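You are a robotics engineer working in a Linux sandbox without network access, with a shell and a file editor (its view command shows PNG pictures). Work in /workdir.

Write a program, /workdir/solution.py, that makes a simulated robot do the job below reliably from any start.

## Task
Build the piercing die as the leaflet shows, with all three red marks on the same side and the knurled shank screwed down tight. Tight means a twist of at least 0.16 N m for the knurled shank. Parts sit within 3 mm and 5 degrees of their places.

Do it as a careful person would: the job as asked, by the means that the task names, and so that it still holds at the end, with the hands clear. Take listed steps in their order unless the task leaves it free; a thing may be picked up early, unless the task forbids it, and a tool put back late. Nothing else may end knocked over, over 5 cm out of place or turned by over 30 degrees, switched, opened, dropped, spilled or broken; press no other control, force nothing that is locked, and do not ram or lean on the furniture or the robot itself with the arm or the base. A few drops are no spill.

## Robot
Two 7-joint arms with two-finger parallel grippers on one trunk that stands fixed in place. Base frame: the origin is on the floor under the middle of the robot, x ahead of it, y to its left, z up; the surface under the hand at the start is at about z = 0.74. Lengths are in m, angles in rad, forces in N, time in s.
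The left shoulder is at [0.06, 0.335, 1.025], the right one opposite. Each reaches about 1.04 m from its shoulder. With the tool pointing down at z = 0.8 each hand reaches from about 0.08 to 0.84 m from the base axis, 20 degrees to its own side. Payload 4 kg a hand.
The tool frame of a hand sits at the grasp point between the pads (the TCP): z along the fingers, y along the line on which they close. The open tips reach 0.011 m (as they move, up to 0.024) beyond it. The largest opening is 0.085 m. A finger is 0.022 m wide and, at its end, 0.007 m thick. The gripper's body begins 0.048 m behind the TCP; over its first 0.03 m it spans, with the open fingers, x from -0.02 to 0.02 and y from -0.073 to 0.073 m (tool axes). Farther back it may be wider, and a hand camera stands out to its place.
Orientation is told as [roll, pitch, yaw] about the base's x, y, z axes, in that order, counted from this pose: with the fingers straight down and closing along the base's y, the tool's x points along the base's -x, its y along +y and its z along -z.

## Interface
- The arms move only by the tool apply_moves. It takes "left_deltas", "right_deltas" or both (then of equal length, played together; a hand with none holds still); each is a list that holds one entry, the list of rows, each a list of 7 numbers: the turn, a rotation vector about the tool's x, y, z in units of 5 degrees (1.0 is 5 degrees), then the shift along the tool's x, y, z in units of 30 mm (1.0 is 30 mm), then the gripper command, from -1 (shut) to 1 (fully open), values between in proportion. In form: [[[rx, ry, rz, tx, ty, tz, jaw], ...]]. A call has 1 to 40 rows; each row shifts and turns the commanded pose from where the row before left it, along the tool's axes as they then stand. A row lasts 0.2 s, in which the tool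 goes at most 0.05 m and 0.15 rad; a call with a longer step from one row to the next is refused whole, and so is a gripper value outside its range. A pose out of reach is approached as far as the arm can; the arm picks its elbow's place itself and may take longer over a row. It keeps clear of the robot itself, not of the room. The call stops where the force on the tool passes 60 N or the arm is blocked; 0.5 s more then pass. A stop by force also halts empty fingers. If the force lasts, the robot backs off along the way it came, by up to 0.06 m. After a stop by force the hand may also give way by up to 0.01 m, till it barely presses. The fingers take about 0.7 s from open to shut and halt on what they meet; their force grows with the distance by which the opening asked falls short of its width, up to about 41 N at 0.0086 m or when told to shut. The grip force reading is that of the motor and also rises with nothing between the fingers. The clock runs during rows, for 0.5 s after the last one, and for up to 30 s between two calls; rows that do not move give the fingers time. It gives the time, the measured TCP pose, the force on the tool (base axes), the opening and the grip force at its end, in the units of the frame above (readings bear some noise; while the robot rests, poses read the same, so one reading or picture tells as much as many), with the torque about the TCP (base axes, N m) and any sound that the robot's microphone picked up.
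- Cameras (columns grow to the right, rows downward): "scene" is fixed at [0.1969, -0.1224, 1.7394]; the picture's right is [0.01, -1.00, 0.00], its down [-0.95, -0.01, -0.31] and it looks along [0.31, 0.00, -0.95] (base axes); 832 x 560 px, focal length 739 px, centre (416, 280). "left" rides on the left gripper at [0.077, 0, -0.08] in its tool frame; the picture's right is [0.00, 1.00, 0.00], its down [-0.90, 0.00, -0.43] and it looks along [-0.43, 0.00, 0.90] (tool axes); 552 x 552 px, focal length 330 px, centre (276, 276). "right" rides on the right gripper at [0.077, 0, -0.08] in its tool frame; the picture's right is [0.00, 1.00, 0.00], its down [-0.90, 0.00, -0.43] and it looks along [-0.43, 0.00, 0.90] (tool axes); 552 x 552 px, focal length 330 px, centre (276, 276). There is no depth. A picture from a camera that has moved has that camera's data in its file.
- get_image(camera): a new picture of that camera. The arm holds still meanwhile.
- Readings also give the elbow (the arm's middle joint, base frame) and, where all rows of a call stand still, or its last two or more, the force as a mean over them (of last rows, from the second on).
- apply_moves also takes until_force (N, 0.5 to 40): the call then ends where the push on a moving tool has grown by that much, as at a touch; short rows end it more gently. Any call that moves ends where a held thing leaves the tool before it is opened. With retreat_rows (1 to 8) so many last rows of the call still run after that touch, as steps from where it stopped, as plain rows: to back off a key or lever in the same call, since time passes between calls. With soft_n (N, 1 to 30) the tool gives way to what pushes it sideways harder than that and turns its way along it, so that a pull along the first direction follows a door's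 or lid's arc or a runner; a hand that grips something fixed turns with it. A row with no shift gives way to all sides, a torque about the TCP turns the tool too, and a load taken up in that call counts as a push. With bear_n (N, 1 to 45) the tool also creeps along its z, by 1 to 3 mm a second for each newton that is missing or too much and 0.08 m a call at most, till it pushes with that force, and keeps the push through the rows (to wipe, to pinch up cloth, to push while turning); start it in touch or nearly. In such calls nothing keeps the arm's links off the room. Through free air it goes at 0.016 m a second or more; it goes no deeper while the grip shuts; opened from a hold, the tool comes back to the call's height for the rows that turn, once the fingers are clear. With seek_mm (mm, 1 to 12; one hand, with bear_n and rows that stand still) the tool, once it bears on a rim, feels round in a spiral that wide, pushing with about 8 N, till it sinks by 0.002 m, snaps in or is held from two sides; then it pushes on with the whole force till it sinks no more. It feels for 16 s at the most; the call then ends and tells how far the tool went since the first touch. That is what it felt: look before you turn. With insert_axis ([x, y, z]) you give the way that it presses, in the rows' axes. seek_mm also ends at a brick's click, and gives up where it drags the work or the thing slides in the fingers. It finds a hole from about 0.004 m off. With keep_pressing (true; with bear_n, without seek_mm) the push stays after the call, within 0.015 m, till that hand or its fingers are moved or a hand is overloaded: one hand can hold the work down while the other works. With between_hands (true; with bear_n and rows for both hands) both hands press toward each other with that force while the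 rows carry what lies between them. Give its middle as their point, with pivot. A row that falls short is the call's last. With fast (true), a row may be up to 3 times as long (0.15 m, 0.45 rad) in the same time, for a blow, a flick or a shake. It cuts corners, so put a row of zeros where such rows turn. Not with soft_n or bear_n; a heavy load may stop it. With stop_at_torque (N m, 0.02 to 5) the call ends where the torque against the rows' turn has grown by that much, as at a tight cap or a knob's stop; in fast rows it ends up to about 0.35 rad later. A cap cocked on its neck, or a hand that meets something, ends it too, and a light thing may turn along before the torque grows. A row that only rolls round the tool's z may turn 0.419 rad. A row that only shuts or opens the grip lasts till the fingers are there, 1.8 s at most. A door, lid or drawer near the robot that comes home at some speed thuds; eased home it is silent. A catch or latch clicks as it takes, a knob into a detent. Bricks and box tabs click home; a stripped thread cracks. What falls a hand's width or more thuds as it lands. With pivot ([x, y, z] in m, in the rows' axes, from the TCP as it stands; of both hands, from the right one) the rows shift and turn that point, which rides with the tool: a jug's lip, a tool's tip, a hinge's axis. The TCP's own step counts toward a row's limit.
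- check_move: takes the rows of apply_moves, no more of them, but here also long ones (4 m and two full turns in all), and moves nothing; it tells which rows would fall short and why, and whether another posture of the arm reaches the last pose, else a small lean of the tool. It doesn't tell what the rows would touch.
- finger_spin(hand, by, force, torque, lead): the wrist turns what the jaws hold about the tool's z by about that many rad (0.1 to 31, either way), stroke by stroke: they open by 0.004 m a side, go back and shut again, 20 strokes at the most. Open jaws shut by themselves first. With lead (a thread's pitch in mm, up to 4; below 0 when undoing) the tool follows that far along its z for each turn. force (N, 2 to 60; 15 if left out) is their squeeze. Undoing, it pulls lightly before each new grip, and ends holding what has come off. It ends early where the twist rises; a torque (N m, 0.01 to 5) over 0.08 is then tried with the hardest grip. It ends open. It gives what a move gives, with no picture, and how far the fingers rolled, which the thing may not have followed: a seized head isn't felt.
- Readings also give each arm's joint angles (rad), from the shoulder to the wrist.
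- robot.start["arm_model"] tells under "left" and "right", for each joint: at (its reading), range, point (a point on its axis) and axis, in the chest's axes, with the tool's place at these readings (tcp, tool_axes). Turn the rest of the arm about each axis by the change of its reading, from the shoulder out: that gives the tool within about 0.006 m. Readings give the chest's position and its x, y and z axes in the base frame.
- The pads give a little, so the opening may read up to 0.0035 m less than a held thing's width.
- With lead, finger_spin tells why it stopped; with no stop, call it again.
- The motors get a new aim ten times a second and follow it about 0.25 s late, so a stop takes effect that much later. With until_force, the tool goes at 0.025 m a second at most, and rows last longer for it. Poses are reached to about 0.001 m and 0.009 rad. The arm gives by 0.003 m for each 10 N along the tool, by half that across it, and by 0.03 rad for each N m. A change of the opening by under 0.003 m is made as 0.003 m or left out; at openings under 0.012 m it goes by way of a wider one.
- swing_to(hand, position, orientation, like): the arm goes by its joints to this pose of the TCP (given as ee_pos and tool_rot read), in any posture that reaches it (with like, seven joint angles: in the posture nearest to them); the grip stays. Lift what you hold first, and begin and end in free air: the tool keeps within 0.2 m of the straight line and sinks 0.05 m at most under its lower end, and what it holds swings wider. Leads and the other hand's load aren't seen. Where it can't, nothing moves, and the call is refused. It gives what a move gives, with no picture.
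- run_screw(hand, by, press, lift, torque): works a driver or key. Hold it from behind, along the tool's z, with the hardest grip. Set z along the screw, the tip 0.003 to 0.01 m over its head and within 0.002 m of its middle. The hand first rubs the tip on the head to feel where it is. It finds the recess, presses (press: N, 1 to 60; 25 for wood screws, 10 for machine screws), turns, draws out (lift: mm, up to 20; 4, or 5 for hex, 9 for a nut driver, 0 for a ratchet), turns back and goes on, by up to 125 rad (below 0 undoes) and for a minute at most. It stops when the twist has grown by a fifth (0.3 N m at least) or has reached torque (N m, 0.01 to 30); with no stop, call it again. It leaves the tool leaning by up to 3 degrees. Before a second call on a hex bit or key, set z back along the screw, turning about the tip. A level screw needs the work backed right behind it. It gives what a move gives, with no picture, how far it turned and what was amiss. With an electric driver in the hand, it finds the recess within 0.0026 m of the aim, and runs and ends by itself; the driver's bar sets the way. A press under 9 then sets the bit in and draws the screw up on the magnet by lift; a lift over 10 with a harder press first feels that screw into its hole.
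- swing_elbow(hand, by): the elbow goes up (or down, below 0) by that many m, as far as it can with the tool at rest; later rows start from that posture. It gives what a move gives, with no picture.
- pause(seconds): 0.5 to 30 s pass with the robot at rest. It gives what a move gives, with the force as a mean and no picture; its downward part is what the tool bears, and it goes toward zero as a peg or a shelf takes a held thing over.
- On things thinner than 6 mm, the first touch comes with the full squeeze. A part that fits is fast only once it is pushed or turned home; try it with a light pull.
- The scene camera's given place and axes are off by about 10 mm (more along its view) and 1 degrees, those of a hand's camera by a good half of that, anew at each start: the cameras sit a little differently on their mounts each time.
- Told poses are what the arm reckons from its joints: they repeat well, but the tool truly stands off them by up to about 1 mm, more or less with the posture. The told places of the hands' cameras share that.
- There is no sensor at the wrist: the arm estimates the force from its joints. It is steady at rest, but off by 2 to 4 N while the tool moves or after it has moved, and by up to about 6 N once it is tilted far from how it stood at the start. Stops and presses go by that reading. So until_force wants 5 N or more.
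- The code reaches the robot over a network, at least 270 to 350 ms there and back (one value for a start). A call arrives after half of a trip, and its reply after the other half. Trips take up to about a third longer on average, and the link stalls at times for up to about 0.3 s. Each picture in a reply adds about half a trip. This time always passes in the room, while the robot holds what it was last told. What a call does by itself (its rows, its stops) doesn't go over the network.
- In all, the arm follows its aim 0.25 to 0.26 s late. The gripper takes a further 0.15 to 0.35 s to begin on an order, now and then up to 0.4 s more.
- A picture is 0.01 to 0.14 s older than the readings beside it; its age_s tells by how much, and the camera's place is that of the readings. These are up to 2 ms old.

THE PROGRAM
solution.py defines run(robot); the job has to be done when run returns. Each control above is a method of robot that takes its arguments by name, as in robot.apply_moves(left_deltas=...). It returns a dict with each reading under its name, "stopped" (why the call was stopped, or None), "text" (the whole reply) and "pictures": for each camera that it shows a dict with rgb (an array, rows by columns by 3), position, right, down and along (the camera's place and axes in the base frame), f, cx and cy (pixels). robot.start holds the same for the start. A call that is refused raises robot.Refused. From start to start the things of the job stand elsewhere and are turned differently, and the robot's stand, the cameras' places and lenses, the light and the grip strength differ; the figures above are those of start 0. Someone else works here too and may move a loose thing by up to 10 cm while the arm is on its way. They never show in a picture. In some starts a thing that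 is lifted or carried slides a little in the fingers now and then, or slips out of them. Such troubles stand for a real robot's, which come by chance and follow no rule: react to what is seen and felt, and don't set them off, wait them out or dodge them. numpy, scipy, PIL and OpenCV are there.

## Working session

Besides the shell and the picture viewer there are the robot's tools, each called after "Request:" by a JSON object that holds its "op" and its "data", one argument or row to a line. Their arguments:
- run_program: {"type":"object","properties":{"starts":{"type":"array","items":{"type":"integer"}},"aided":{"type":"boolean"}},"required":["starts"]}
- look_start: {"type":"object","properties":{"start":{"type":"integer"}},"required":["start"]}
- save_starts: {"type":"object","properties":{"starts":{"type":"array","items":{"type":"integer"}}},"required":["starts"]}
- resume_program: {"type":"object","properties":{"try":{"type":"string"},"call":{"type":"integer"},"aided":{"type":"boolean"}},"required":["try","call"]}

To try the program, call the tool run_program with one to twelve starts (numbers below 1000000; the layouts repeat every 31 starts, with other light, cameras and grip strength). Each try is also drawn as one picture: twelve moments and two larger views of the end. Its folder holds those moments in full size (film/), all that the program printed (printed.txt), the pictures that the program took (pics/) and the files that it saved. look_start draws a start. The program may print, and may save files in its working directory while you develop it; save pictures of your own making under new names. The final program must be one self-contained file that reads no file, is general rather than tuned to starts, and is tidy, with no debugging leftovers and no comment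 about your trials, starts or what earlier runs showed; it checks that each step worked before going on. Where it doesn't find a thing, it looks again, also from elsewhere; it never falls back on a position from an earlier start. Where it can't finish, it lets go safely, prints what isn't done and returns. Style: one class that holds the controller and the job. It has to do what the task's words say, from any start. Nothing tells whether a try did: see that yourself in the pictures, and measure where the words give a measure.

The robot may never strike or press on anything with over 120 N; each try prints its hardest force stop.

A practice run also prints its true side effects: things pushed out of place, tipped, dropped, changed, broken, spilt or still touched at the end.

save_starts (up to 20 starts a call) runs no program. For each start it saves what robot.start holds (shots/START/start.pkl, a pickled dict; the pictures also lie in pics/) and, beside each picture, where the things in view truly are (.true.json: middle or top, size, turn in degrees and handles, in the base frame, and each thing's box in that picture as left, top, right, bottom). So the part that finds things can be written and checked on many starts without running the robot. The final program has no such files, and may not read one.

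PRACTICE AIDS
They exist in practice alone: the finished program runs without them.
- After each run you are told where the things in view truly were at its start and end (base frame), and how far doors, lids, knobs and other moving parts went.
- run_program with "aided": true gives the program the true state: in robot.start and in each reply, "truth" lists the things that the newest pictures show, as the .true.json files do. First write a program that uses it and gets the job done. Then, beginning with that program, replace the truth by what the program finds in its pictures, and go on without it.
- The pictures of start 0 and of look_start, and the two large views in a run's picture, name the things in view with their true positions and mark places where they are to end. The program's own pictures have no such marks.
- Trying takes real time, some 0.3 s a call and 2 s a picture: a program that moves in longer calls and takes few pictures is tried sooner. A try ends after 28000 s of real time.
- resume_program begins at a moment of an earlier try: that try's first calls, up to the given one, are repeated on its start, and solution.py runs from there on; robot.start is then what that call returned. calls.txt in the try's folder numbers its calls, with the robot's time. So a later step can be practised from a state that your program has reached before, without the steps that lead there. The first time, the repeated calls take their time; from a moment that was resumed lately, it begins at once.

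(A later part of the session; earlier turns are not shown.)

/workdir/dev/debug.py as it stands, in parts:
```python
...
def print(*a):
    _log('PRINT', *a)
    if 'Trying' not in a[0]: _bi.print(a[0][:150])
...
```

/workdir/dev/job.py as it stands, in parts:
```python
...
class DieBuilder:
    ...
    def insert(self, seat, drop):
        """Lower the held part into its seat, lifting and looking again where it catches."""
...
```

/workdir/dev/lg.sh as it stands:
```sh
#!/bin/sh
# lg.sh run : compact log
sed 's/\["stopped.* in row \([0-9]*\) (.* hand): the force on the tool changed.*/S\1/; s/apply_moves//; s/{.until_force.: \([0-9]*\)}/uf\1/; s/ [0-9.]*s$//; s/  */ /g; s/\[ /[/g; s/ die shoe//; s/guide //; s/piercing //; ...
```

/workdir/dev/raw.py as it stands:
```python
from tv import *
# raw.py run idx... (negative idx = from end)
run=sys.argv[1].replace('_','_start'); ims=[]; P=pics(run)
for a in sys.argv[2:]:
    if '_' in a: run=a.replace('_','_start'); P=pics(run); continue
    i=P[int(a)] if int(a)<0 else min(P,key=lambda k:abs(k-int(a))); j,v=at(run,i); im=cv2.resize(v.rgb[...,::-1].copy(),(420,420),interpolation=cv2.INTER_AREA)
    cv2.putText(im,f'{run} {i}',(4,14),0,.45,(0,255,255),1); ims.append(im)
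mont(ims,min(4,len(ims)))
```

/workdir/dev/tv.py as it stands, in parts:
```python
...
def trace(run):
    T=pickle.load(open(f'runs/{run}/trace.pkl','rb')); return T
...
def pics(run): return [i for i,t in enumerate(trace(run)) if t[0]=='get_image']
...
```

Request:
{"op": "run_program", "data": {
  "starts": [13,19,16,21,22,26],
  "aided": true
}}

```text
start 13: the program ran to its end; ended at 1656 s after 530 calls; force stops 0; side effects: none; picture: runs/015_start13/film.png
truly, at the start (base frame, m): guide pillar middle [0.741, 0.239, 0.806], turned -102.0 degrees; die spring middle [0.714, 0.11, 0.789], turned -102.0 degrees; guide bush middle [0.674, 0.253, 0.774], turned -102.0 degrees; guide pillar middle [0.728, 0.18, 0.806], turned -102.0 degrees; die spring middle [0.647, 0.123, 0.789], turned -102.0 degrees; guide bush middle [0.66, 0.186, 0.774], turned -102.0 degrees; die block middle [0.541, -0.257, 0.774], turned -84.0 degrees; die insert middle [0.605, -0.235, 0.774], turned -84.0 degrees; piercing punch middle [0.652, -0.23, 0.77], turned -84.0 degrees; die insert middle [0.61, -0.283, 0.774], turned -84.0 degrees; piercing punch middle [0.658, -0.277, 0.77], turned -84.0 degrees; die insert middle [0.615, -0.33, 0.774], turned -84.0 degrees; piercing punch middle [0.663, -0.325, 0.77], turned -84.0 degrees; upper die shoe middle [0.765, -0.068, 0.77], turned -100.0 degrees; knurled shank middle [0.79, -0.28, 0.769], turned 175.0 degrees; punch board middle [0.596, -0.306, 0.752], turned -84.0 degrees
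truly, at the end (base frame, m): guide pillar middle [0.623, -0.097, 0.808], turned -140.0 degrees; die spring middle [0.63, 0.035, 0.797], turned -123.0 degrees; guide bush middle [0.623, -0.097, 0.842], turned -143.0 degrees; guide pillar middle [0.629, 0.035, 0.808], turned -124.0 degrees; die spring middle [0.623, -0.098, 0.797], turned -123.0 degrees; guide bush middle [0.629, 0.035, 0.842], turned -94.0 degrees; die block middle [0.626, -0.031, 0.772], turned -93.0 degrees; piercing punch middle [0.61, -0.031, 0.83], turned -82.0 degrees; piercing punch middle [0.636, -0.017, 0.83], turned 120.0 degrees; piercing punch middle [0.634, -0.046, 0.83], turned -101.0 degrees; upper die shoe middle [0.626, -0.031, 0.836], turned -93.0 degrees; knurled shank middle [0.626, -0.031, 0.867], turned 173.0 degrees; punch board middle [0.578, -0.303, 0.752], turned -85.0 degrees
Giving up: the shoe rest could not be put back. Not fitted: nothing.

start 19: the program ran to its end; ended at 1184 s after 440 calls; force stops 0; side effects: none; picture: runs/015_start19/film.png
truly, at the start (base frame, m): guide pillar middle [0.575, 0.451, 0.806], turned -77.0 degrees; die spring middle [0.604, 0.322, 0.789], turned -77.0 degrees; guide bush middle [0.508, 0.435, 0.774], turned -77.0 degrees; guide pillar middle [0.588, 0.392, 0.806], turned -77.0 degrees; die spring middle [0.538, 0.307, 0.789], turned -77.0 degrees; guide bush middle [0.524, 0.369, 0.774], turned -77.0 degrees; die block middle [0.587, -0.081, 0.774], turned -104.0 degrees; die insert middle [0.655, -0.082, 0.774], turned -104.0 degrees; piercing punch middle [0.701, -0.094, 0.77], turned -104.0 degrees; die insert middle [0.643, -0.129, 0.774], turned -104.0 degrees; piercing punch middle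 [0.689, -0.141, 0.77], turned -104.0 degrees; die insert middle [0.631, -0.175, 0.774], turned -104.0 degrees; piercing punch middle [0.678, -0.187, 0.77], turned -104.0 degrees; upper die shoe middle [0.649, 0.124, 0.77], turned -83.0 degrees; knurled shank middle [0.453, -0.053, 0.769], turned 99.0 degrees; pillar board middle [0.557, 0.375, 0.75], turned -77.0 degrees
truly, at the end (base frame, m): guide pillar middle [0.507, 0.035, 0.808], turned -120.0 degrees; die spring middle [0.507, 0.167, 0.797], turned -89.0 degrees; guide bush middle [0.506, 0.167, 0.842], turned -71.0 degrees; guide pillar middle [0.506, 0.167, 0.808], turned -105.0 degrees; die spring middle [0.507, 0.035, 0.797], turned -100.0 degrees; guide bush middle [0.508, 0.035, 0.842], turned -156.0 degrees; die block middle [0.507, 0.101, 0.772], turned -90.0 degrees; die insert middle [0.516, 0.086, 0.772], turned -76.0 degrees; piercing punch middle [0.516, 0.086, 0.83], turned -84.0 degrees; die insert middle [0.49, 0.101, 0.772], turned -120.0 degrees; die insert middle [0.516, 0.115, 0.772], turned -60.0 degrees; piercing punch middle [0.515, 0.116, 0.83], turned 39.0 degrees; upper die shoe middle [0.507, 0.101, 0.836], turned -89.0 degrees; knurled shank middle [0.507, 0.101, 0.867], turned 166.0 degrees; pillar board middle [0.557, 0.375, 0.75], turned -77.0 degrees
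Giving up: 1.0141176470588236 is not a number from -1 to 1. Not fitted: nothing.

start 16: the program ran to its end; ended at 1107 s after 408 calls; force stops 0; side effects: none; picture: runs/015_start16/film.png
truly, at the start (base frame, m): guide pillar middle [0.585, 0.386, 0.806], turned -71.0 degrees; die spring middle [0.629, 0.262, 0.789], turned -71.0 degrees; guide bush middle [0.521, 0.364, 0.774], turned -71.0 degrees; guide pillar middle [0.605, 0.33, 0.806], turned -71.0 degrees; die spring middle [0.565, 0.239, 0.789], turned -71.0 degrees; guide bush middle [0.544, 0.3, 0.774], turned -71.0 degrees; die block middle [0.542, -0.144, 0.774], turned -83.0 degrees; die insert middle [0.605, -0.121, 0.774], turned -83.0 degrees; piercing punch middle [0.653, -0.115, 0.77], turned -83.0 degrees; die insert middle [0.611, -0.169, 0.774], turned -83.0 degrees; piercing punch middle [0.659, -0.163, 0.77], turned -83.0 degrees; die insert middle [0.617, -0.216, 0.774], turned -83.0 degrees; piercing punch middle [0.665, -0.21, 0.77], turned -83.0 degrees; upper die shoe middle [0.66, 0.08, 0.77], turned -95.0 degrees; knurled shank middle [0.407, -0.082, 0.769], turned -45.0 degrees; pillar board middle [0.576, 0.309, 0.75], turned -71.0 degrees
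truly, at the end (base frame, m): guide pillar middle [0.529, -0.016, 0.808], turned -105.0 degrees; die spring middle [0.53, 0.116, 0.797], turned -89.0 degrees; guide bush middle [0.529, -0.016, 0.842], turned -107.0 degrees; guide pillar middle [0.53, 0.116, 0.808], turned -105.0 degrees; die spring middle [0.53, -0.016, 0.797], turned -90.0 degrees; guide bush middle [0.53, 0.116, 0.842], turned -91.0 degrees; die block middle [0.53, 0.05, 0.772], turned -90.0 degrees; die insert middle [0.538, 0.035, 0.772], turned -60.0 degrees; piercing punch middle [0.538, 0.035, 0.83], turned -34.0 degrees; die insert middle [0.513, 0.05, 0.772], turned -105.0 degrees; piercing punch middle [0.538, 0.064, 0.83], turned -107.0 degrees; die insert middle [0.538, 0.065, 0.772], turned -31.0 degrees; upper die shoe middle [0.53, 0.05, 0.836], turned -91.0 degrees; knurled shank middle [0.53, 0.05, 0.867], turned -65.0 degrees; pillar board middle [0.576, 0.309, 0.75], turned -71.0 degrees; punch board middle [0.598, -0.192, 0.752], turned -83.0 degrees
The die is built and the shank is tight.

start 21: the program ran to its end; ended at 1171 s after 389 calls; force stops 0; side effects: none; picture: runs/015_start21/film.png
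truly, at the start (base frame, m): guide pillar middle [0.629, 0.233, 0.806], turned -102.0 degrees; die spring middle [0.603, 0.103, 0.789], turned -102.0 degrees; guide bush middle [0.563, 0.246, 0.774], turned -102.0 degrees; guide pillar middle [0.617, 0.174, 0.806], turned -102.0 degrees; die spring middle [0.536, 0.117, 0.789], turned -102.0 degrees; guide bush middle [0.549, 0.18, 0.774], turned -102.0 degrees; die block middle [0.616, -0.232, 0.774], turned -101.0 degrees; die insert middle [0.684, -0.23, 0.774], turned -101.0 degrees; piercing punch middle [0.731, -0.24, 0.77], turned -101.0 degrees; die insert middle [0.674, -0.277, 0.774], turned -101.0 degrees; piercing punch middle [0.721, -0.287, 0.77], turned -101.0 degrees; die insert middle [0.665, -0.324, 0.774], turned -101.0 degrees; piercing punch middle [0.712, -0.334, 0.77], turned -101.0 degrees; upper die shoe middle [0.741, 0.064, 0.77], turned -97.0 degrees; knurled shank middle [0.507, -0.086, 0.769], turned -74.0 degrees; pillar board middle [0.582, 0.171, 0.75], turned -102.0 degrees
truly, at the end (base frame, m): guide pillar middle [0.63, -0.116, 0.808], turned -135.0 degrees; guide bush middle [0.631, -0.117, 0.842], turned -146.0 degrees; guide pillar middle [0.63, 0.016, 0.808], turned -120.0 degrees; guide bush middle [0.629, 0.015, 0.842], turned 150.0 degrees; die block middle [0.63, -0.05, 0.772], turned -90.0 degrees; piercing punch middle [0.639, -0.066, 0.83], turned -70.0 degrees; die insert middle [0.613, -0.05, 0.772], turned -107.0 degrees; piercing punch middle [0.613, -0.052, 0.83], turned -169.0 degrees; upper die shoe middle [0.63, -0.051, 0.836], turned -90.0 degrees; knurled shank middle [0.63, -0.051, 0.867], turned -62.0 degrees; punch board middle [0.654, -0.296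, 0.752], turned -101.0 degrees; pillar board middle [0.582, 0.171, 0.75], turned -102.0 degrees
The die is built and the shank is tight.

start 22: the program ran to its end; ended at 1606 s after 540 calls; force stops 0; side effects: none; picture: runs/015_start22/film.png
truly, at the start (base frame, m): guide pillar middle [0.607, 0.277, 0.806], turned -92.0 degrees; die spring middle [0.601, 0.145, 0.789], turned -92.0 degrees; guide bush middle [0.539, 0.28, 0.774], turned -92.0 degrees; guide pillar middle [0.604, 0.217, 0.806], turned -92.0 degrees; die spring middle [0.533, 0.148, 0.789], turned -92.0 degrees; guide bush middle [0.536, 0.212, 0.774], turned -92.0 degrees; die block middle [0.63, -0.224, 0.774], turned -101.0 degrees; die insert middle [0.698, -0.222, 0.774], turned -101.0 degrees; piercing punch middle [0.745, -0.231, 0.77], turned -101.0 degrees; die insert middle [0.689, -0.269, 0.774], turned -101.0 degrees; piercing punch middle [0.736, -0.278, 0.77], turned -101.0 degrees; die insert middle [0.68, -0.316, 0.774], turned -101.0 degrees; piercing punch middle [0.727, -0.325, 0.77], turned -101.0 degrees; upper die shoe middle [0.743, -0.022, 0.77], turned -86.0 degrees; knurled shank middle [0.509, -0.247, 0.769], turned -27.0 degrees; punch board middle [0.669, -0.288, 0.752], turned -101.0 degrees
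truly, at the end (base frame, m): guide pillar middle [0.556, -0.118, 0.808], turned -139.0 degrees; guide bush middle [0.557, -0.118, 0.842], turned -151.0 degrees; guide pillar middle [0.557, 0.015, 0.808], turned -106.0 degrees; guide bush middle [0.557, 0.014, 0.842], turned -65.0 degrees; die block middle [0.557, -0.051, 0.772], turned -91.0 degrees; piercing punch middle [0.566, -0.038, 0.83], turned 64.0 degrees; upper die shoe middle [0.557, -0.052, 0.836], turned -90.0 degrees; knurled shank middle [0.557, -0.052, 0.867], turned 50.0 degrees; pillar board middle [0.57, 0.209, 0.75], turned -92.0 degrees; punch board middle [0.669, -0.288, 0.752], turned -101.0 degrees
The die is built and the shank is tight.

start 26: the program ran to its end; ended at 1771 s after 586 calls; force stops 0; side effects: none; picture: runs/015_start26/film.png
truly, at the start (base frame, m): guide pillar middle [0.588, 0.255, 0.806], turned -117.0 degrees; die spring middle [0.527, 0.138, 0.789], turned -117.0 degrees; guide bush middle [0.527, 0.286, 0.774], turned -117.0 degrees; guide pillar middle [0.56, 0.202, 0.806], turned -117.0 degrees; die spring middle [0.466, 0.169, 0.789], turned -117.0 degrees; guide bush middle [0.496, 0.226, 0.774], turned -117.0 degrees; die block middle [0.546, -0.264, 0.774], turned -102.0 degrees; die insert middle [0.614, -0.264, 0.774], turned -102.0 degrees; piercing punch middle [0.661, -0.274, 0.77], turned -102.0 degrees; die insert middle [0.604, -0.311, 0.774], turned -102.0 degrees; piercing punch middle [0.651, -0.321, 0.77], turned -102.0 degrees; die insert middle [0.594, -0.357, 0.774], turned -102.0 degrees; piercing punch middle [0.641, -0.368, 0.77], turned -102.0 degrees; upper die shoe middle [0.699, -0.03, 0.77],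 turned -86.0 degrees; knurled shank middle [0.768, -0.335, 0.769], turned -59.0 degrees; pillar board middle [0.525, 0.209, 0.75], turned -117.0 degrees
truly, at the end (base frame, m): guide pillar middle [0.601, -0.118, 0.808], turned -153.0 degrees; guide bush middle [0.601, -0.118, 0.842], turned -152.0 degrees; guide pillar middle [0.606, 0.014, 0.808], turned -137.0 degrees; die spring middle [0.6, -0.119, 0.797], turned -137.0 degrees; guide bush middle [0.605, 0.014, 0.842], turned -136.0 degrees; die block middle [0.603, -0.052, 0.772], turned -93.0 degrees; piercing punch middle [0.611, -0.067, 0.83], turned -69.0 degrees; die insert middle [0.586, -0.052, 0.772], turned -108.0 degrees; piercing punch middle [0.586, -0.051, 0.83], turned -118.0 degrees; piercing punch middle [0.612, -0.037, 0.83], turned -44.0 degrees; upper die shoe middle [0.603, -0.052, 0.836], turned -92.0 degrees; knurled shank middle [0.603, -0.052, 0.867], turned -65.0 degrees; punch board middle [0.584, -0.329, 0.752], turned -102.0 degrees; pillar board middle [0.525, 0.209, 0.75], turned -117.0 degrees
The die is built and the shank is tight.
```

```bash
cd /workdir && cat > dev/ev.sh <<'E'
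#!/bin/sh
for d in runs/$1*; do echo "== $d"; grep -E '^(DROP|SHOVE|PRINT|END|Traceback)' $d/log.txt | sed 's/PRINT Trying again: the //; s/ out of the fingers//; s/ die shoe//; s/guide //; s/piercing //; s/knurled //; s/die //; s/  */ /g' | cut -c1-70 | awk '/^DROP/{d=$0; next} {if(d){print d; d=""} else print}' | uniq -c | sed 's/^ *1 //; s/^ *//' | tr '\n' '|' | cut -c1-${W:-900}; echo; done; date
E
sh dev/ev.sh 015
```

```text
== runs/015_start13
DROP upper 7 13|SHOVE upper [706.1 -63.4 765.9] t90.2 y0.1 [23. 11. 0.]|DROP bush 7 14|DROP bush 3 24|DROP punch 9 17|SHOVE lower [629.2 -50.4 754. ] t0.0 y-0.0 [-0. 32. 0.]|DROP punch 6 19|SHOVE lower [630.8 -34.4 754. ] t0.0 y0.2 [-19. 19. 0.]|DROP punch 15 20|shank is not where it was.|SHOVE shank [ 780.2 -380.2 768.8] t180.0 y0.0 [-44. 122. 0.]|DROP shank 10 29|SHOVE punch board [ 596.5 -306.2 751.8] t0.0 y6.3 [-26. 13. 0.]|PRINT Giving up: the shoe rest could not be put back. Not fitted: noth|END t 1655.3 cpu 363|

== runs/015_start16
DROP upper 3 11|DROP bush 7 11|DROP bush 2 19|DROP punch 1 12|DROP punch 15 17|DROP punch 13 16|DROP shank 1 12|PRINT The is built and the shank is tight.|END t 1106.9 cpu 175|

== runs/015_start19
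DROP upper 8 10|SHOVE lower [530.2 99.5 754. ] t0.0 y0.5 [-32. -0. 0.]|DROP bush 7 12|DROP bush 6 14|fingers missed the bush.|DROP punch 22 23|DROP punch 16 26|DROP punch 8 20|DROP shank 11 12|PRINT Giving up: 1.0141176470588236 is not a number from -1 to 1. Not |END t 1184.2 cpu 187|

== runs/015_start21
DROP upper 18 19|SHOVE upper [724.4 -55.8 760.2] t173.5 y157.4 [19. 16. 0.]|DROP bush 5 14|DROP bush 17 22|DROP punch 2 20|DROP punch 22 23|DROP punch 27 28|DROP shank 5 10|PRINT The is built and the shank is tight.|END t 1171.3 cpu 182|

== runs/015_start22
DROP upper 5 14|DROP bush 6 12|DROP bush 4 25|DROP punch 16 18|SHOVE lower [579.6 -50.9 754. ] t0.0 y0.1 [-32. -0. 0.]|punch is not where it was.|DROP punch 15 18|DROP punch 14 19|DROP shank 6 14|shank is not where it was.|PRINT The is built and the shank is tight.|END t 1605.9 cpu 385|

== runs/015_start26
DROP upper 11 13|DROP bush 2 12|DROP bush 1 25|DROP punch 1 14|DROP punch 2 16|2 punch slipped.|SHOVE lower [579.1 -49.5 754. ] t0.0 y0.3 [ 26. -19. 0.]|SHOVE lower [585.7 -52.5 754. ] t0.0 y-2.4 [26. -0. 0.]|DROP punch 2 20|2 punch is not in its seat.|DROP shank 3 23|PRINT The is built and the shank is tight.|END t 1770.6 cpu 509|

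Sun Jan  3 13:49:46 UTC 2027
```

```bash
cd /workdir && sh dev/lg.sh 015_start13 | sed -n '/shank is not where/,$p' | grep -vE 'track (shank|lower|upper|punch)|measure' | cut -c1-150 | head -50; echo; sh dev/lg.sh 015_start19 | tail -8 | cut -c1-150
```

```text
422  PRINT Trying again: the shank is not where it was.
426   spot shank 0.9690644170432468 [780.2 -380.2 768.8] t180.0 y0.0 q [0.97]
427   plan shank None q []
428   plan shank None q []
429   #438 t1270 uf10 right [0.785, -0.401, 0.8097] F [-0.3, 0.6, -1.6] w 0.0 
430   #439 t1278 uf15 right [0.7384, -0.272, 0.8106] F [0.4, 1.0, -2.0] w 0.0 
431  SHOVE shank [780.2 -380.2 768.8] t180.0 y0.0 [-44. 122. 0.]
435   spot shank 0.8997885293363997 [765.9 -347.3 762.4] t109.2 y-67.8 ERR [-0.1 -0.3 -0.6] t109 y-80.0 q [0.9]
436   plan shank None q []
437   plan == shank t1291 right cost 1.24 grip 0.00 w27/47 | lean 1 roll -1.1 str 713 bend 1.4 | lean 1 roll -1.1 str 713 bend 1.4 q []
438   plan == shank t1291 right cost 6.32 grip 2.26 w27/37 | lean 49 roll 2.4 str 695 bend 1.4 | lean 28 roll -0.5 str 645 bend 1.5 q []
441   #450 t1307 uf10 right [0.7658, -0.3771, 0.7747] F [0.2, -0.2, -2.0] w 0.038 
442  DROP shank 10 29
443  PRINT Trying again: the shank slipped out of the fingers.
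448   spot shank 0.0 [667.8 -226. 780. ] t100.3 y-112.4 ERR [-42.2 179. 17. ] t109 y238.0 q [0.32]
454   spot shank 0.8632246681311417 [710.1 -404.9 762.4] t109.2 y91.7 ERR [0.1 0.1 -0.6] t109 y238.0 q [0.86]
455   plan shank None q []
456   plan shank None q []
457   plan == shank t1366 right cost 0.56 grip 0.00 w27/47 | lean 1 roll -1.5 str 654 bend 1.1 | lean 1 roll -1.5 str 654 bend 1.1 q []
458   plan == shank t1366 right cost 0.57 grip 0.00 w27/47 | lean 1 roll -1.5 str 654 bend 1.1 | lean 1 roll -1.5 str 654 bend 1.1 q []
459   plan == shank t1366 right cost 0.29 grip 0.00 w27/47 | lean 1 roll -1.5 str 654 bend 1.1 | lean 1 roll -1.5 str 654 bend 1.1 q []
460   #471 t1380 uf10 right [0.7147, -0.3428, 0.7765] F [1.0, 0.3, -0.5] w 0.0 
461   #472 t1383 uf35 right [0.683, -0.3281, 0.7773] F [3.0, 0.0, -0.8] w 0.0 
462  SHOVE punch board [596.5 -306.2 751.8] t0.0 y6.3 [-26. 13. 0.]
465 @479  spot punch board 0.9608122883536716 [577.6 -303.6 751.8] t0.0 y5.2 ERR [-0.4 -0.6 -0.2] t0 y5.0 q [0.96]
470   spot shank 0.8696918852836016 [707.1 -405. 762.4] t109.2 y89.6 ERR [0.1 0. -0.6] t110 y243.0 q [0.87]
471   plan == shank t1406 right cost 7.27 grip 1.74 w27/37 | lean 49 roll 1.3 str 681 bend 1.4 | lean 60 roll -0.0 str 356 bend 0.7 q []
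474   #487 t1420 uf10 right [0.7078, -0.3705, 0.7723] F [-0.2, 2.7, 0.0] w 0.038 
479   #492 t1432 uf8 right [0.6071, -0.0411, 0.9027] F [-0.8, -0.1, 3.5] w 0.0272 
483   standing_proud shank 0.2 off [-0.1 0.2 0.2] [0. 0. -0.] ERR [-0.2 -0. -0. ] t0 y263.0 q [0.93]
487   standing_proud shank 0.7 off [-0.2 0.1 0.7] [0. 0. 0.] ERR [-0.2 0.4 0.5] t0 y263.0 q [0.59, 'max', 0.94, 4]
488   #498 t1444 uf10 right [0.6259, -0.0315, 0.9045] F [0.1, -0.7, -1.0] w 0.0448 
489   #499 t1506 finger_spin {'hand': 'right', 'by': 31, 'force': 15, 'torque': 0.24, 'lead': 1.5} right [0.6265, -0.0311, 0.9004] F [0.3, 0.0, -1.2] 
493   standing_proud shank -1.4 off [0.2 0.2 -1.4] [-0. 0. 0.] ERR [0.4 0.4 1.4] t0 y153.0 q [0.93, 'max', 0.97, 4]
494   #504 t1519 uf10 right [0.6269, -0.0317, 0.9021] F [0.1, -0.2, -2.1] w 0.0452 
495   #505 t1576 finger_spin {'hand': 'right', 'by': 31, 'force': 15, 'torque': 0.24, 'lead': 1.5} right [0.6266, -0.0313, 0.8992] F [0.9, -0.3, -2.3]
499   standing_proud shank -3.7 off [0.3 0.1 -3.7] [0. 0. 0.] ERR [0.9 -0.3 2.1] t0 y263.0 q [0.93, 'max', 0.95, 4]
502 @513  spot shoe rest 0.9723137208548427 [814.9 -69.8 744.1] t0.0 y-176.7 ERR [-0.1 0.2 -5.9] t0 y3.0 q [0.97]
503   plan shoe rest None q []
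506 @517  spot shoe rest 0.9572772787918133 [814.8 -69.8 744.1] t0.0 y-176.7 ERR [-0.2 0.2 -5.9] t0 y3.0 q [0.96]
507   plan shoe rest None q []
510 @521  spot shoe rest 0.96200930536596 [814.8 -69.9 744.1] t0.0 y-176.8 ERR [-0.2 0.1 -5.9] t0 y3.0 q [0.96]
511   plan shoe rest None q []
514 @525  spot shoe rest 0.9673977368683581 [815. -69.8 744.1] t0.0 y-176.7 ERR [-0. 0.2 -5.9] t0 y3.0 q [0.97]
515   plan shoe rest None q []
518 @529  spot shoe rest 0.9552892046108857 [814.7 -69.8 744.1] t0.0 y-176.7 ERR [-0.3 0.2 -5.9] t0 y3.0 q [0.96]
519   plan shoe rest None q []
520  PRINT Giving up: the shoe rest could not be put back. Not fitted: nothing.
521  END t 1655.3 cpu 363

428 @433  track lower True [506.7 100.1 754. ] t0.0 y0.7 ERR [-0.3 -0.9 -0. ] t0 y0.0 q [0.91]
429   track upper True [507. 100.8 835.8] t0.0 y1.2 ERR [-0. -0.2 -0.2] t0 y1.0 q [0.97]
430   standing_proud shank -3.6 off [0.3 0.2 -3.6] [-0. 0. -0.] ERR [0.2 0. 2.2] t0 y256.0 q [0.94, 'max', 0.94, 4]
433 @437  spot shoe rest 0.9600481684693108 [714.6 117.7 744.1] t0.0 y-10.0 ERR [0.6 -0.3 -5.9] t0 y-11.0 q [0.96]
434   plan == shoe rest t1177 left cost 0.84 grip 0.00 w66/86 | lean 0 roll -1.4 str 691 bend 1.2 | lean 0 roll -1.1 str 620 bend 1.0 q []
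435   REFUSED 1.0141176470588236 is not a number from -1 to 1
436  PRINT Giving up: 1.0141176470588236 is not a number from -1 to 1. Not fitted: nothing.
437  END t 1184.2 cpu 187
```

```bash
cd /workdir && sh dev/lg.sh 015_start26 | sed -n '/DROP punch 2 16/,/DROP shank/p' | grep -vE 'track (lower|upper)|track punch False|plan punch None|shoe rest' | cut -c1-165 | head -90
```

```text
287  DROP punch 2 16
288  PRINT Trying again: the punch slipped out of the fingers.
295   spot punch 0.7985937362401019 [639.6 -279.4 769.1] t85.8 y105.7 ERR [-0.4 0.6 0.1] t86 y-65.0 q [0.8]
296   track punch True [640.5 -366.7 770. ] t0.0 y-11.7 ERR [-0.5 1.3 0. ] t0 y-12.0 q [0.96]
297   plan == punch t852 right cost 6.08 grip 1.48 w12/32 | lean 26 roll -1.7 str 578 bend 1.0 | lean 60 roll 1.3 str 570 bend 1.3 q []
302 @317  track punch True [639.7 -278.7 769.1] t85.8 y106.1 ERR [-0.3 1.3 0.1] t86 y-65.0 q [0.8]
303   #318 t878 uf10 right [0.63, -0.2467, 0.7915] F [-0.7, -0.3, 0.4] w 0.0325 
305 @322  measure_held None foot moved [-1.5 -1.1 2.8] turned [0.2 -7.3 -0.2] ERR [-0.6 0.4 0.3] t1 y204.0 q [0.45, 'max', 0.83, 36]
307 @324  measure_held None foot moved [-0. 0. 0.] turned [0. 0. -0.] ERR [-1.3 -0.2 0. ] t8 y204.0 q [0.85, 'max', 0.86, 36]
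308   #325 t895 uf8 right [0.552, -0.0393, 0.9088] F [0.4, 0.6, 0.0] w 0.0128 S7
309   #326 t898 uf20 right [0.5522, -0.0392, 0.8784] F [1.3, -0.6, -0.9] w 0.0 ['stopped in row 11 (right hand): the held thing left the tool; the commanded pose is 
310  PRINT Trying again: the punch slipped out of the fingers.
318   spot punch 0.7052953288124836 [572.1 -76.2 851.1] t85.8 y-40.9 ERR [0.1 -0.2 0.1] t86 y-43.0 q [0.71]
321   plan == punch t920 right cost 4.50 grip 3.39 w52/72 | lean 4 roll 0.3 str 593 bend 1.1 | lean 4 roll 0.3 str 593 bend 1.1 q []
322   plan == punch t920 right cost 4.58 grip 3.39 w52/72 | lean 4 roll 0.3 str 593 bend 1.1 | lean 4 roll -2.2 str 470 bend 0.7 q []
324 @337  track punch True [570. -75.2 851.1] t85.8 y-40.5 ERR [-2. 0.8 0.1] t86 y-43.0 q [0.78]
325   #338 t945 uf10 right [0.574, -0.0677, 0.8692] F [0.1, -1.4, -0.5] w 0.0724 
326   #341 t952 {} right [0.4954, -0.0684, 0.8429] F [-0.9, -0.4, -0.9] w 0.0245 ['heard: thud', 'stopped in row 12 (right hand): the held thing left the tool; the c
327  PRINT Trying again: the punch slipped out of the fingers.
336   spot punch 0.7498043047965679 [501.6 -65.7 745.1] t85.8 y-101.6 ERR [-0.4 0.3 0.1] t86 y258.0 q [0.75]
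340   plan == punch t960 right cost 0.90 grip 0.20 w12/32 | lean 4 roll 0.8 str 524 bend 0.8 | lean 4 roll 0.8 str 524 bend 0.8 q []
341   plan == punch t960 right cost 1.46 grip 0.20 w12/32 | lean 6 roll 0.9 str 486 bend 0.6 | lean 6 roll 0.9 str 486 bend 0.6 q []
342   plan == punch t960 right cost 1.45 grip 0.20 w12/32 | lean 6 roll 0.9 str 486 bend 0.6 | lean 6 roll 0.9 str 486 bend 0.6 q []
343   #355 t987 uf10 right [0.5028, 0.0045, 0.7805] F [-0.9, -0.6, 0.6] w 0.0 
344   #356 t990 uf35 right [0.5215, -0.0091, 0.7805] F [-16.7, 8.1, 3.9] w 0.0 
345  SHOVE lower [579.1 -49.5 754. ] t0.0 y0.3 [26. -19. 0.]
348 @363  spot lower 0.7382982594154864 [585.7 -52.5 754. ] t0.0 y-2.4 ERR [-1.3 0.5 0. ] t0 y-2.0 q [0.74]
358   spot punch 0.7008962186188998 [501.5 -65.4 745.1] t85.8 y-101.4 ERR [-0.5 0.6 0.1] t86 y258.0 q [0.7]
362   plan == punch t1032 right cost 0.79 grip 0.20 w12/32 | lean 4 roll 0.8 str 524 bend 0.8 | lean 4 roll 0.8 str 524 bend 0.8 q []
363   plan == punch t1032 right cost 0.79 grip 0.20 w12/32 | lean 4 roll 0.8 str 524 bend 0.8 | lean 4 roll 0.8 str 524 bend 0.8 q []
364   plan == punch t1032 right cost 0.79 grip 0.20 w12/32 | lean 4 roll 0.8 str 524 bend 0.8 | lean 4 roll 0.8 str 524 bend 0.8 q []
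365   #376 t1058 uf10 right [0.5166, -0.0536, 0.7817] F [-2.0, -0.3, 0.2] w 0.0 
366   #377 t1060 uf35 right [0.5374, -0.0515, 0.7799] F [-18.0, -1.2, 2.6] w 0.0 
367  SHOVE lower [585.7 -52.5 754. ] t0.0 y-2.4 [26. -0. 0.]
370 @384  spot lower 0.7432053782470439 [601.7 -51.3 754. ] t0.0 y-2.7 ERR [-1.3 0.7 0. ] t0 y-3.0 q [0.74]
380   spot punch 0.7431278334435371 [501.5 -65.5 745.1] t85.8 y-101.5 ERR [-0.5 0.5 0.1] t86 y258.0 q [0.74]
381   plan == punch t1100 right cost 5.45 grip 0.92 w12/32 | lean 56 roll 1.4 str 394 bend 1.0 | lean 30 roll 2.1 str 506 bend 0.7 q []
386 @393  track punch True [500.5 -65. 745.1] t85.8 y-100.1 ERR [-1.5 1. 0.1] t86 y258.0 q [0.85]
387   #394 t1125 uf10 right [0.4946, -0.097, 0.7658] F [-1.8, -0.6, 0.6] w 0.0332 
389 @398  measure_held None foot moved [-0. 0. -0.] turned [-0. -0. 0.] ERR [-0.5 0.7 0.6] t1 y-34.0 q [0.79, 'max', 0.83, 36]
390   #399 t1137 uf8 right [0.567, -0.0448, 0.8702] F [0.7, -1.0, 4.6] w 0.0128 
392 @402  standing_proud punch 0.5 off [0. -0.2 0.5] [0. -0. -0.] ERR [-1.5 0.8 0.5] t0 y-29.0 q [0.76, 'max', 0.8, 22]
393   plan == punch t1141 right cost 0.18 grip 0.10 w12/32 | lean 0 roll 0.1 str 589 bend 1.0 | lean 0 roll 0.5 str 646 bend 1.2 q []
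395 @406  track punch True [640.2 -365.9 770. ] t0.0 y-11.7 ERR [-0.8 2.1 0. ] t0 y-12.0 q [0.92]
396   #407 t1152 uf10 right [0.6401, -0.3658, 0.8089] F [-1.6, -0.9, -0.6] w 0.0328 
397  DROP punch 2 20
398  PRINT Trying again: the punch slipped out of the fingers.
405   spot punch 0.8006666319783697 [634.9 -388.6 769.1] t85.8 y-102.6 ERR [-0.1 1.4 0.1] t86 y58.0 q [0.8]
406   plan == punch t1167 right cost 5.79 grip 1.28 w12/32 | lean 56 roll -1.2 str 617 bend 1.4 | lean 30 roll -1.9 str 663 bend 1.4 q []
408 @420  track punch True [635.4 -387.1 769.1] t85.8 y-102.2 ERR [0.4 2.9 0.1] t86 y58.0 q [0.87]
409   #421 t1189 uf10 right [0.6273, -0.4242, 0.7881] F [-1.7, -0.2, 0.6] w 0.0325 
411 @425  measure_held None foot moved [0. 0. -0.] turned [-0. -0. 0.] ERR [-1.4 3.4 -1. ] t3 y38.0 q [0.93]
414   #426 t1200 uf8 right [0.6041, -0.0233, 0.9097] F [0.1, -0.1, 0.4] w 0.0128 S7
415   #427 t1203 uf20 right [0.6051, -0.0229, 0.9089] F [0.2, -0.7, -0.3] w 0.0128 S7
417 @429  measure_held None foot moved [0. 0. 0.] turned [0. -0. -0.] ERR [-0.5 3.4 -2.6] t6 y38.0 q [0.8, 'max', 0.9, 36]
420   #430 t1208 uf8 right [0.6033, -0.023, 0.9085] F [-0.2, 0.0, 0.2] w 0.0128 S7
421   #431 t1210 uf20 right [0.6039, -0.0216, 0.9073] F [-0.7, -0.1, 0.4] w 0.0128 S7
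423 @433  measure_held None foot moved [0. -0. 0.] turned [0. 0. 0.] ERR [-1.7 4.1 -3.6] t8 y37.0 q [0.76, 'max', 0.93, 36]
426   #434 t1215 uf8 right [0.6047, -0.0227, 0.9076] F [-1.0, -0.1, 0.6] w 0.0128 S7
427   #435 t1218 uf20 right [0.6057, -0.0223, 0.8932] F [-0.2, -0.3, -0.2] w 0.0124 S12
431   standing_proud punch None off [1.7 1.2 23.9] [2.000e-01 -1.000e-01 1.209e+02] ERR [28.1 0.7 3.9] t90 y146.0 q [0.0, 'max', 0.0, 22]
436   standing_proud punch None off [1.6 0.7 23.9] [2.000e-01 -1.000e-01 1.206e+02] ERR [28.1 0.7 3.9] t90 y146.0 q [0.01, 'max', 0.16, 22]
441   standing_proud punch None off [1.6 0.8 23.9] [2.000e-01 -1.000e-01 1.206e+02] ERR [28.1 0.7 3.9] t90 y146.0 q [0.01, 'max', 0.16, 22]
446   standing_proud punch None off [1.7 0.7 23.9] [2.000e-01 -1.000e-01 1.207e+02] ERR [28.1 0.7 3.9] t90 y146.0 q [0.0, 'max', 0.24, 22]
448 @449 PRINT Trying again: the punch is not in its seat.
456   spot punch 0.5764999504132033 [584.5 -36.3 851.1] t85.8 y145.2 ERR [-0.5 0.7 1.1] t90 y146.0 q [0.58]
466   spot punch 0.611018618865213 [584. -36. 851.1] t85.8 y144.4 ERR [-1. 1. 1.1] t90 y146.0 q [0.61]
474   spot punch 0.0 [569.4 -34.7 773.1] t85.8 y-34.1 ERR [-16.6 16.3 -56.9] t0 y-29.0 q [0.53]
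483   spot punch 0.0 [579.7 -92.4 773.1] t85.8 y-24.8 ERR [-31.3 -25.4 -56.9] t0 y20.0 q [0.48]
492   spot punch 0.0 [710. 9.4 753.1] t85.8 y179.5 ERR [99. 76.4 -76.9] t0 y20.0 q [0.36]
493   plan == punch t1401 right cost 4.51 grip 0.52 w12/32 | lean 38 roll 1.5 str 492 bend 0.7 | lean 50 roll 0.8 str 428 bend 0.6 q []
495 @490  track punch True [582. -35.2 851.1] t85.8 y146.3 ERR [-3. 1.8 1.1] t90 y146.0 q [0.84]
496   #491 t1420 uf10 right [0.5481, -0.0169, 0.8655] F [-0.5, -0.6, 0.0] w 0.0325 
498 @495  measure_held None foot moved [5.5 -0.1 20.9] turned [0. 17.9 0. ] ERR [3.6 11.9 -8. ] t5 y38.0 q [0.45, 'max', 0.85, 36]
502 @497  measure_held None foot moved [-0. -0. -0.] turned [-0. -0. 0.] ERR [2.2 9.3 -11.1] t22 y39.0 q [0.92]
505   #498 t1435 uf8 right [0.608, -0.0433, 0.9022] F [-0.7, 0.5, 0.4] w 0.0128 S13
506   #499 t1437 uf20 right [0.6097, -0.0394, 0.9007] F [-0.2, 3.0, 16.9] w 0.0128 
510   standing_proud punch None off [4. 3.6 16. ] [1.2 -0.2 -121.2] ERR [5.5 10.9 -14. ] t29 y45.0 q [0.29, 'max', 0.34, 22]
515   standing_proud punch None off [3.4 4. 16. ] [1.2 -0.2 -120.5] ERR [5.5 10.9 -14. ] t29 y45.0 q [0.01, 'max', 0.38, 22]
520   standing_proud punch None off [3.3 4.2 16. ] [1.2 -0.2 -120.4] ERR [5.5 10.9 -14. ] t29 y45.0 q [0.22, 'max', 0.29, 22]
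525   standing_proud punch None off [3.2 4.2 16. ] [1.2 -0.2 -120.4] ERR [5.5 10.9 -14. ] t29 y45.0 q [0.03, 'max', 0.27, 22]
527 @514 PRINT Trying again: the punch is not in its seat.
536   spot punch 0.6421225990624028 [610.1 -41.5 856.5] t21.3 y60.9 ERR [1.1 2.5 -3.5] t29 y45.0 q [0.64]
547   spot punch 0.7233220560060374 [607.4 -43.4 858.7] t29.4 y34.8 ERR [-1.6 0.6 -1.3] t29 y45.0 q [0.72]
548   check left hand would fall short: row 4, 5, 6, 7, 8 (row 4: the arm would meet the other arm; short by 0.01 m and 0.017 rad; no clear posture reaches the last 
549   check left hand would fall short: row 4, 5, 6, 7, 8, 9, 10, 11 (row 4: the arm would meet the other arm; short by 0.019 m and 0.017 rad; no clear posture reach
550   check left hand would fall short: row 4, 5, 6, 7, 8, 9, 10 (row 4: the arm would meet the other arm; short by 0.004 m and 0.0 rad; no clear posture reaches the
551   plan == punch t1526 right cost 1.81 grip 0.26 w12/32 | lean 4 roll 0.4 str 645 bend 1.2 | lean 30 roll 0.7 str 505 bend 0.5 q []
553 @533  track punch True [607.4 -43.3 858.7] t29.4 y34.5 ERR [-1.6 0.7 -1.3] t29 y45.0 q [1.0]
554   #534 t1542 uf10 right [0.6138, -0.0319, 0.8948] F [-1.7, -1.2, -0.1] w 0.0325 
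```

```bash
cd /workdir && cat dev/t7.py; python - <<'E'
import sys; sys.path.insert(0,'dev')
from tv import *
run='015_start13'; T=trace(run); last=None
for i,t in enumerate(T):
    if isinstance(t[2],str): continue
    for x in t[2].get('truth') or []:
        if 'shank' in x['name'] and (x['centre'],x['tilt'])!=last and i<450: last=(x['centre'],x['tilt']); print(i,t[2]['t'],x['centre'],x['tilt'],x['yaw'])
print([i for i in pics(run) if 420<i<446])
E
python dev/raw.py 015_13 430 433 435 443
```

```text
from tv import *
import collections
R=collections.defaultdict(list); rng=np.random.default_rng(1)
for run in sorted(os.path.basename(r) for a in sys.argv[1:] for r in glob.glob(f'runs/{a}*')):
    T=trace(run); last=None
    for i in pics(run):
        h=T[i][3]['held']; first=h and not last; last=h
        if not first: continue
        j,v=at(run,i); p=j.held.part; p0=p.pose.copy(); o=[]
        C=[t for t in v.truth or [] if t['name']==p.kind]
        t=min(C,key=lambda t:norm(np.multiply(t['centre'],1e3)-middle(p)))
        if not p.shape.round: p0=shift(z=t['centre'][2]*1e3-middle(p)[2])@p0
        frame=j.tool@shift(z=tip_length(j.width)-STEPS[p.kind].overlap/2)
        for sag,sw in [(0,0),(4,0),(0,.07),(rng.uniform(2,8),rng.uniform(-.3,.3))]:
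            p.pose=shift(z=sag)@frame@turn(y=sw)@inverse(frame)@p0; b=p.pose; j.measure_held(v)
            e=(p.pose-p0)[:3,3]; o.append('%s%.1f/%.0f/%.0f'%('=' if p.pose is b else '',norm(e[:2]),e[2],np.degrees(norm(p.pose[:3,2]-p0[:3,2]))))
        R[p.kind].append(run[9:]+':'+str(i)+' '+' '.join(o))
for k,r in R.items(): print(k,' | '.join(r))
0 0.0 [0.79, -0.28, 0.769] 0 175.0
429 1248.2 [0.782, -0.368, 0.769] 180 174.0
439 1277.5 [0.766, -0.347, 0.763] 109 -170.0
[421, 423, 427, 430, 433, 435, 443, 445]
```

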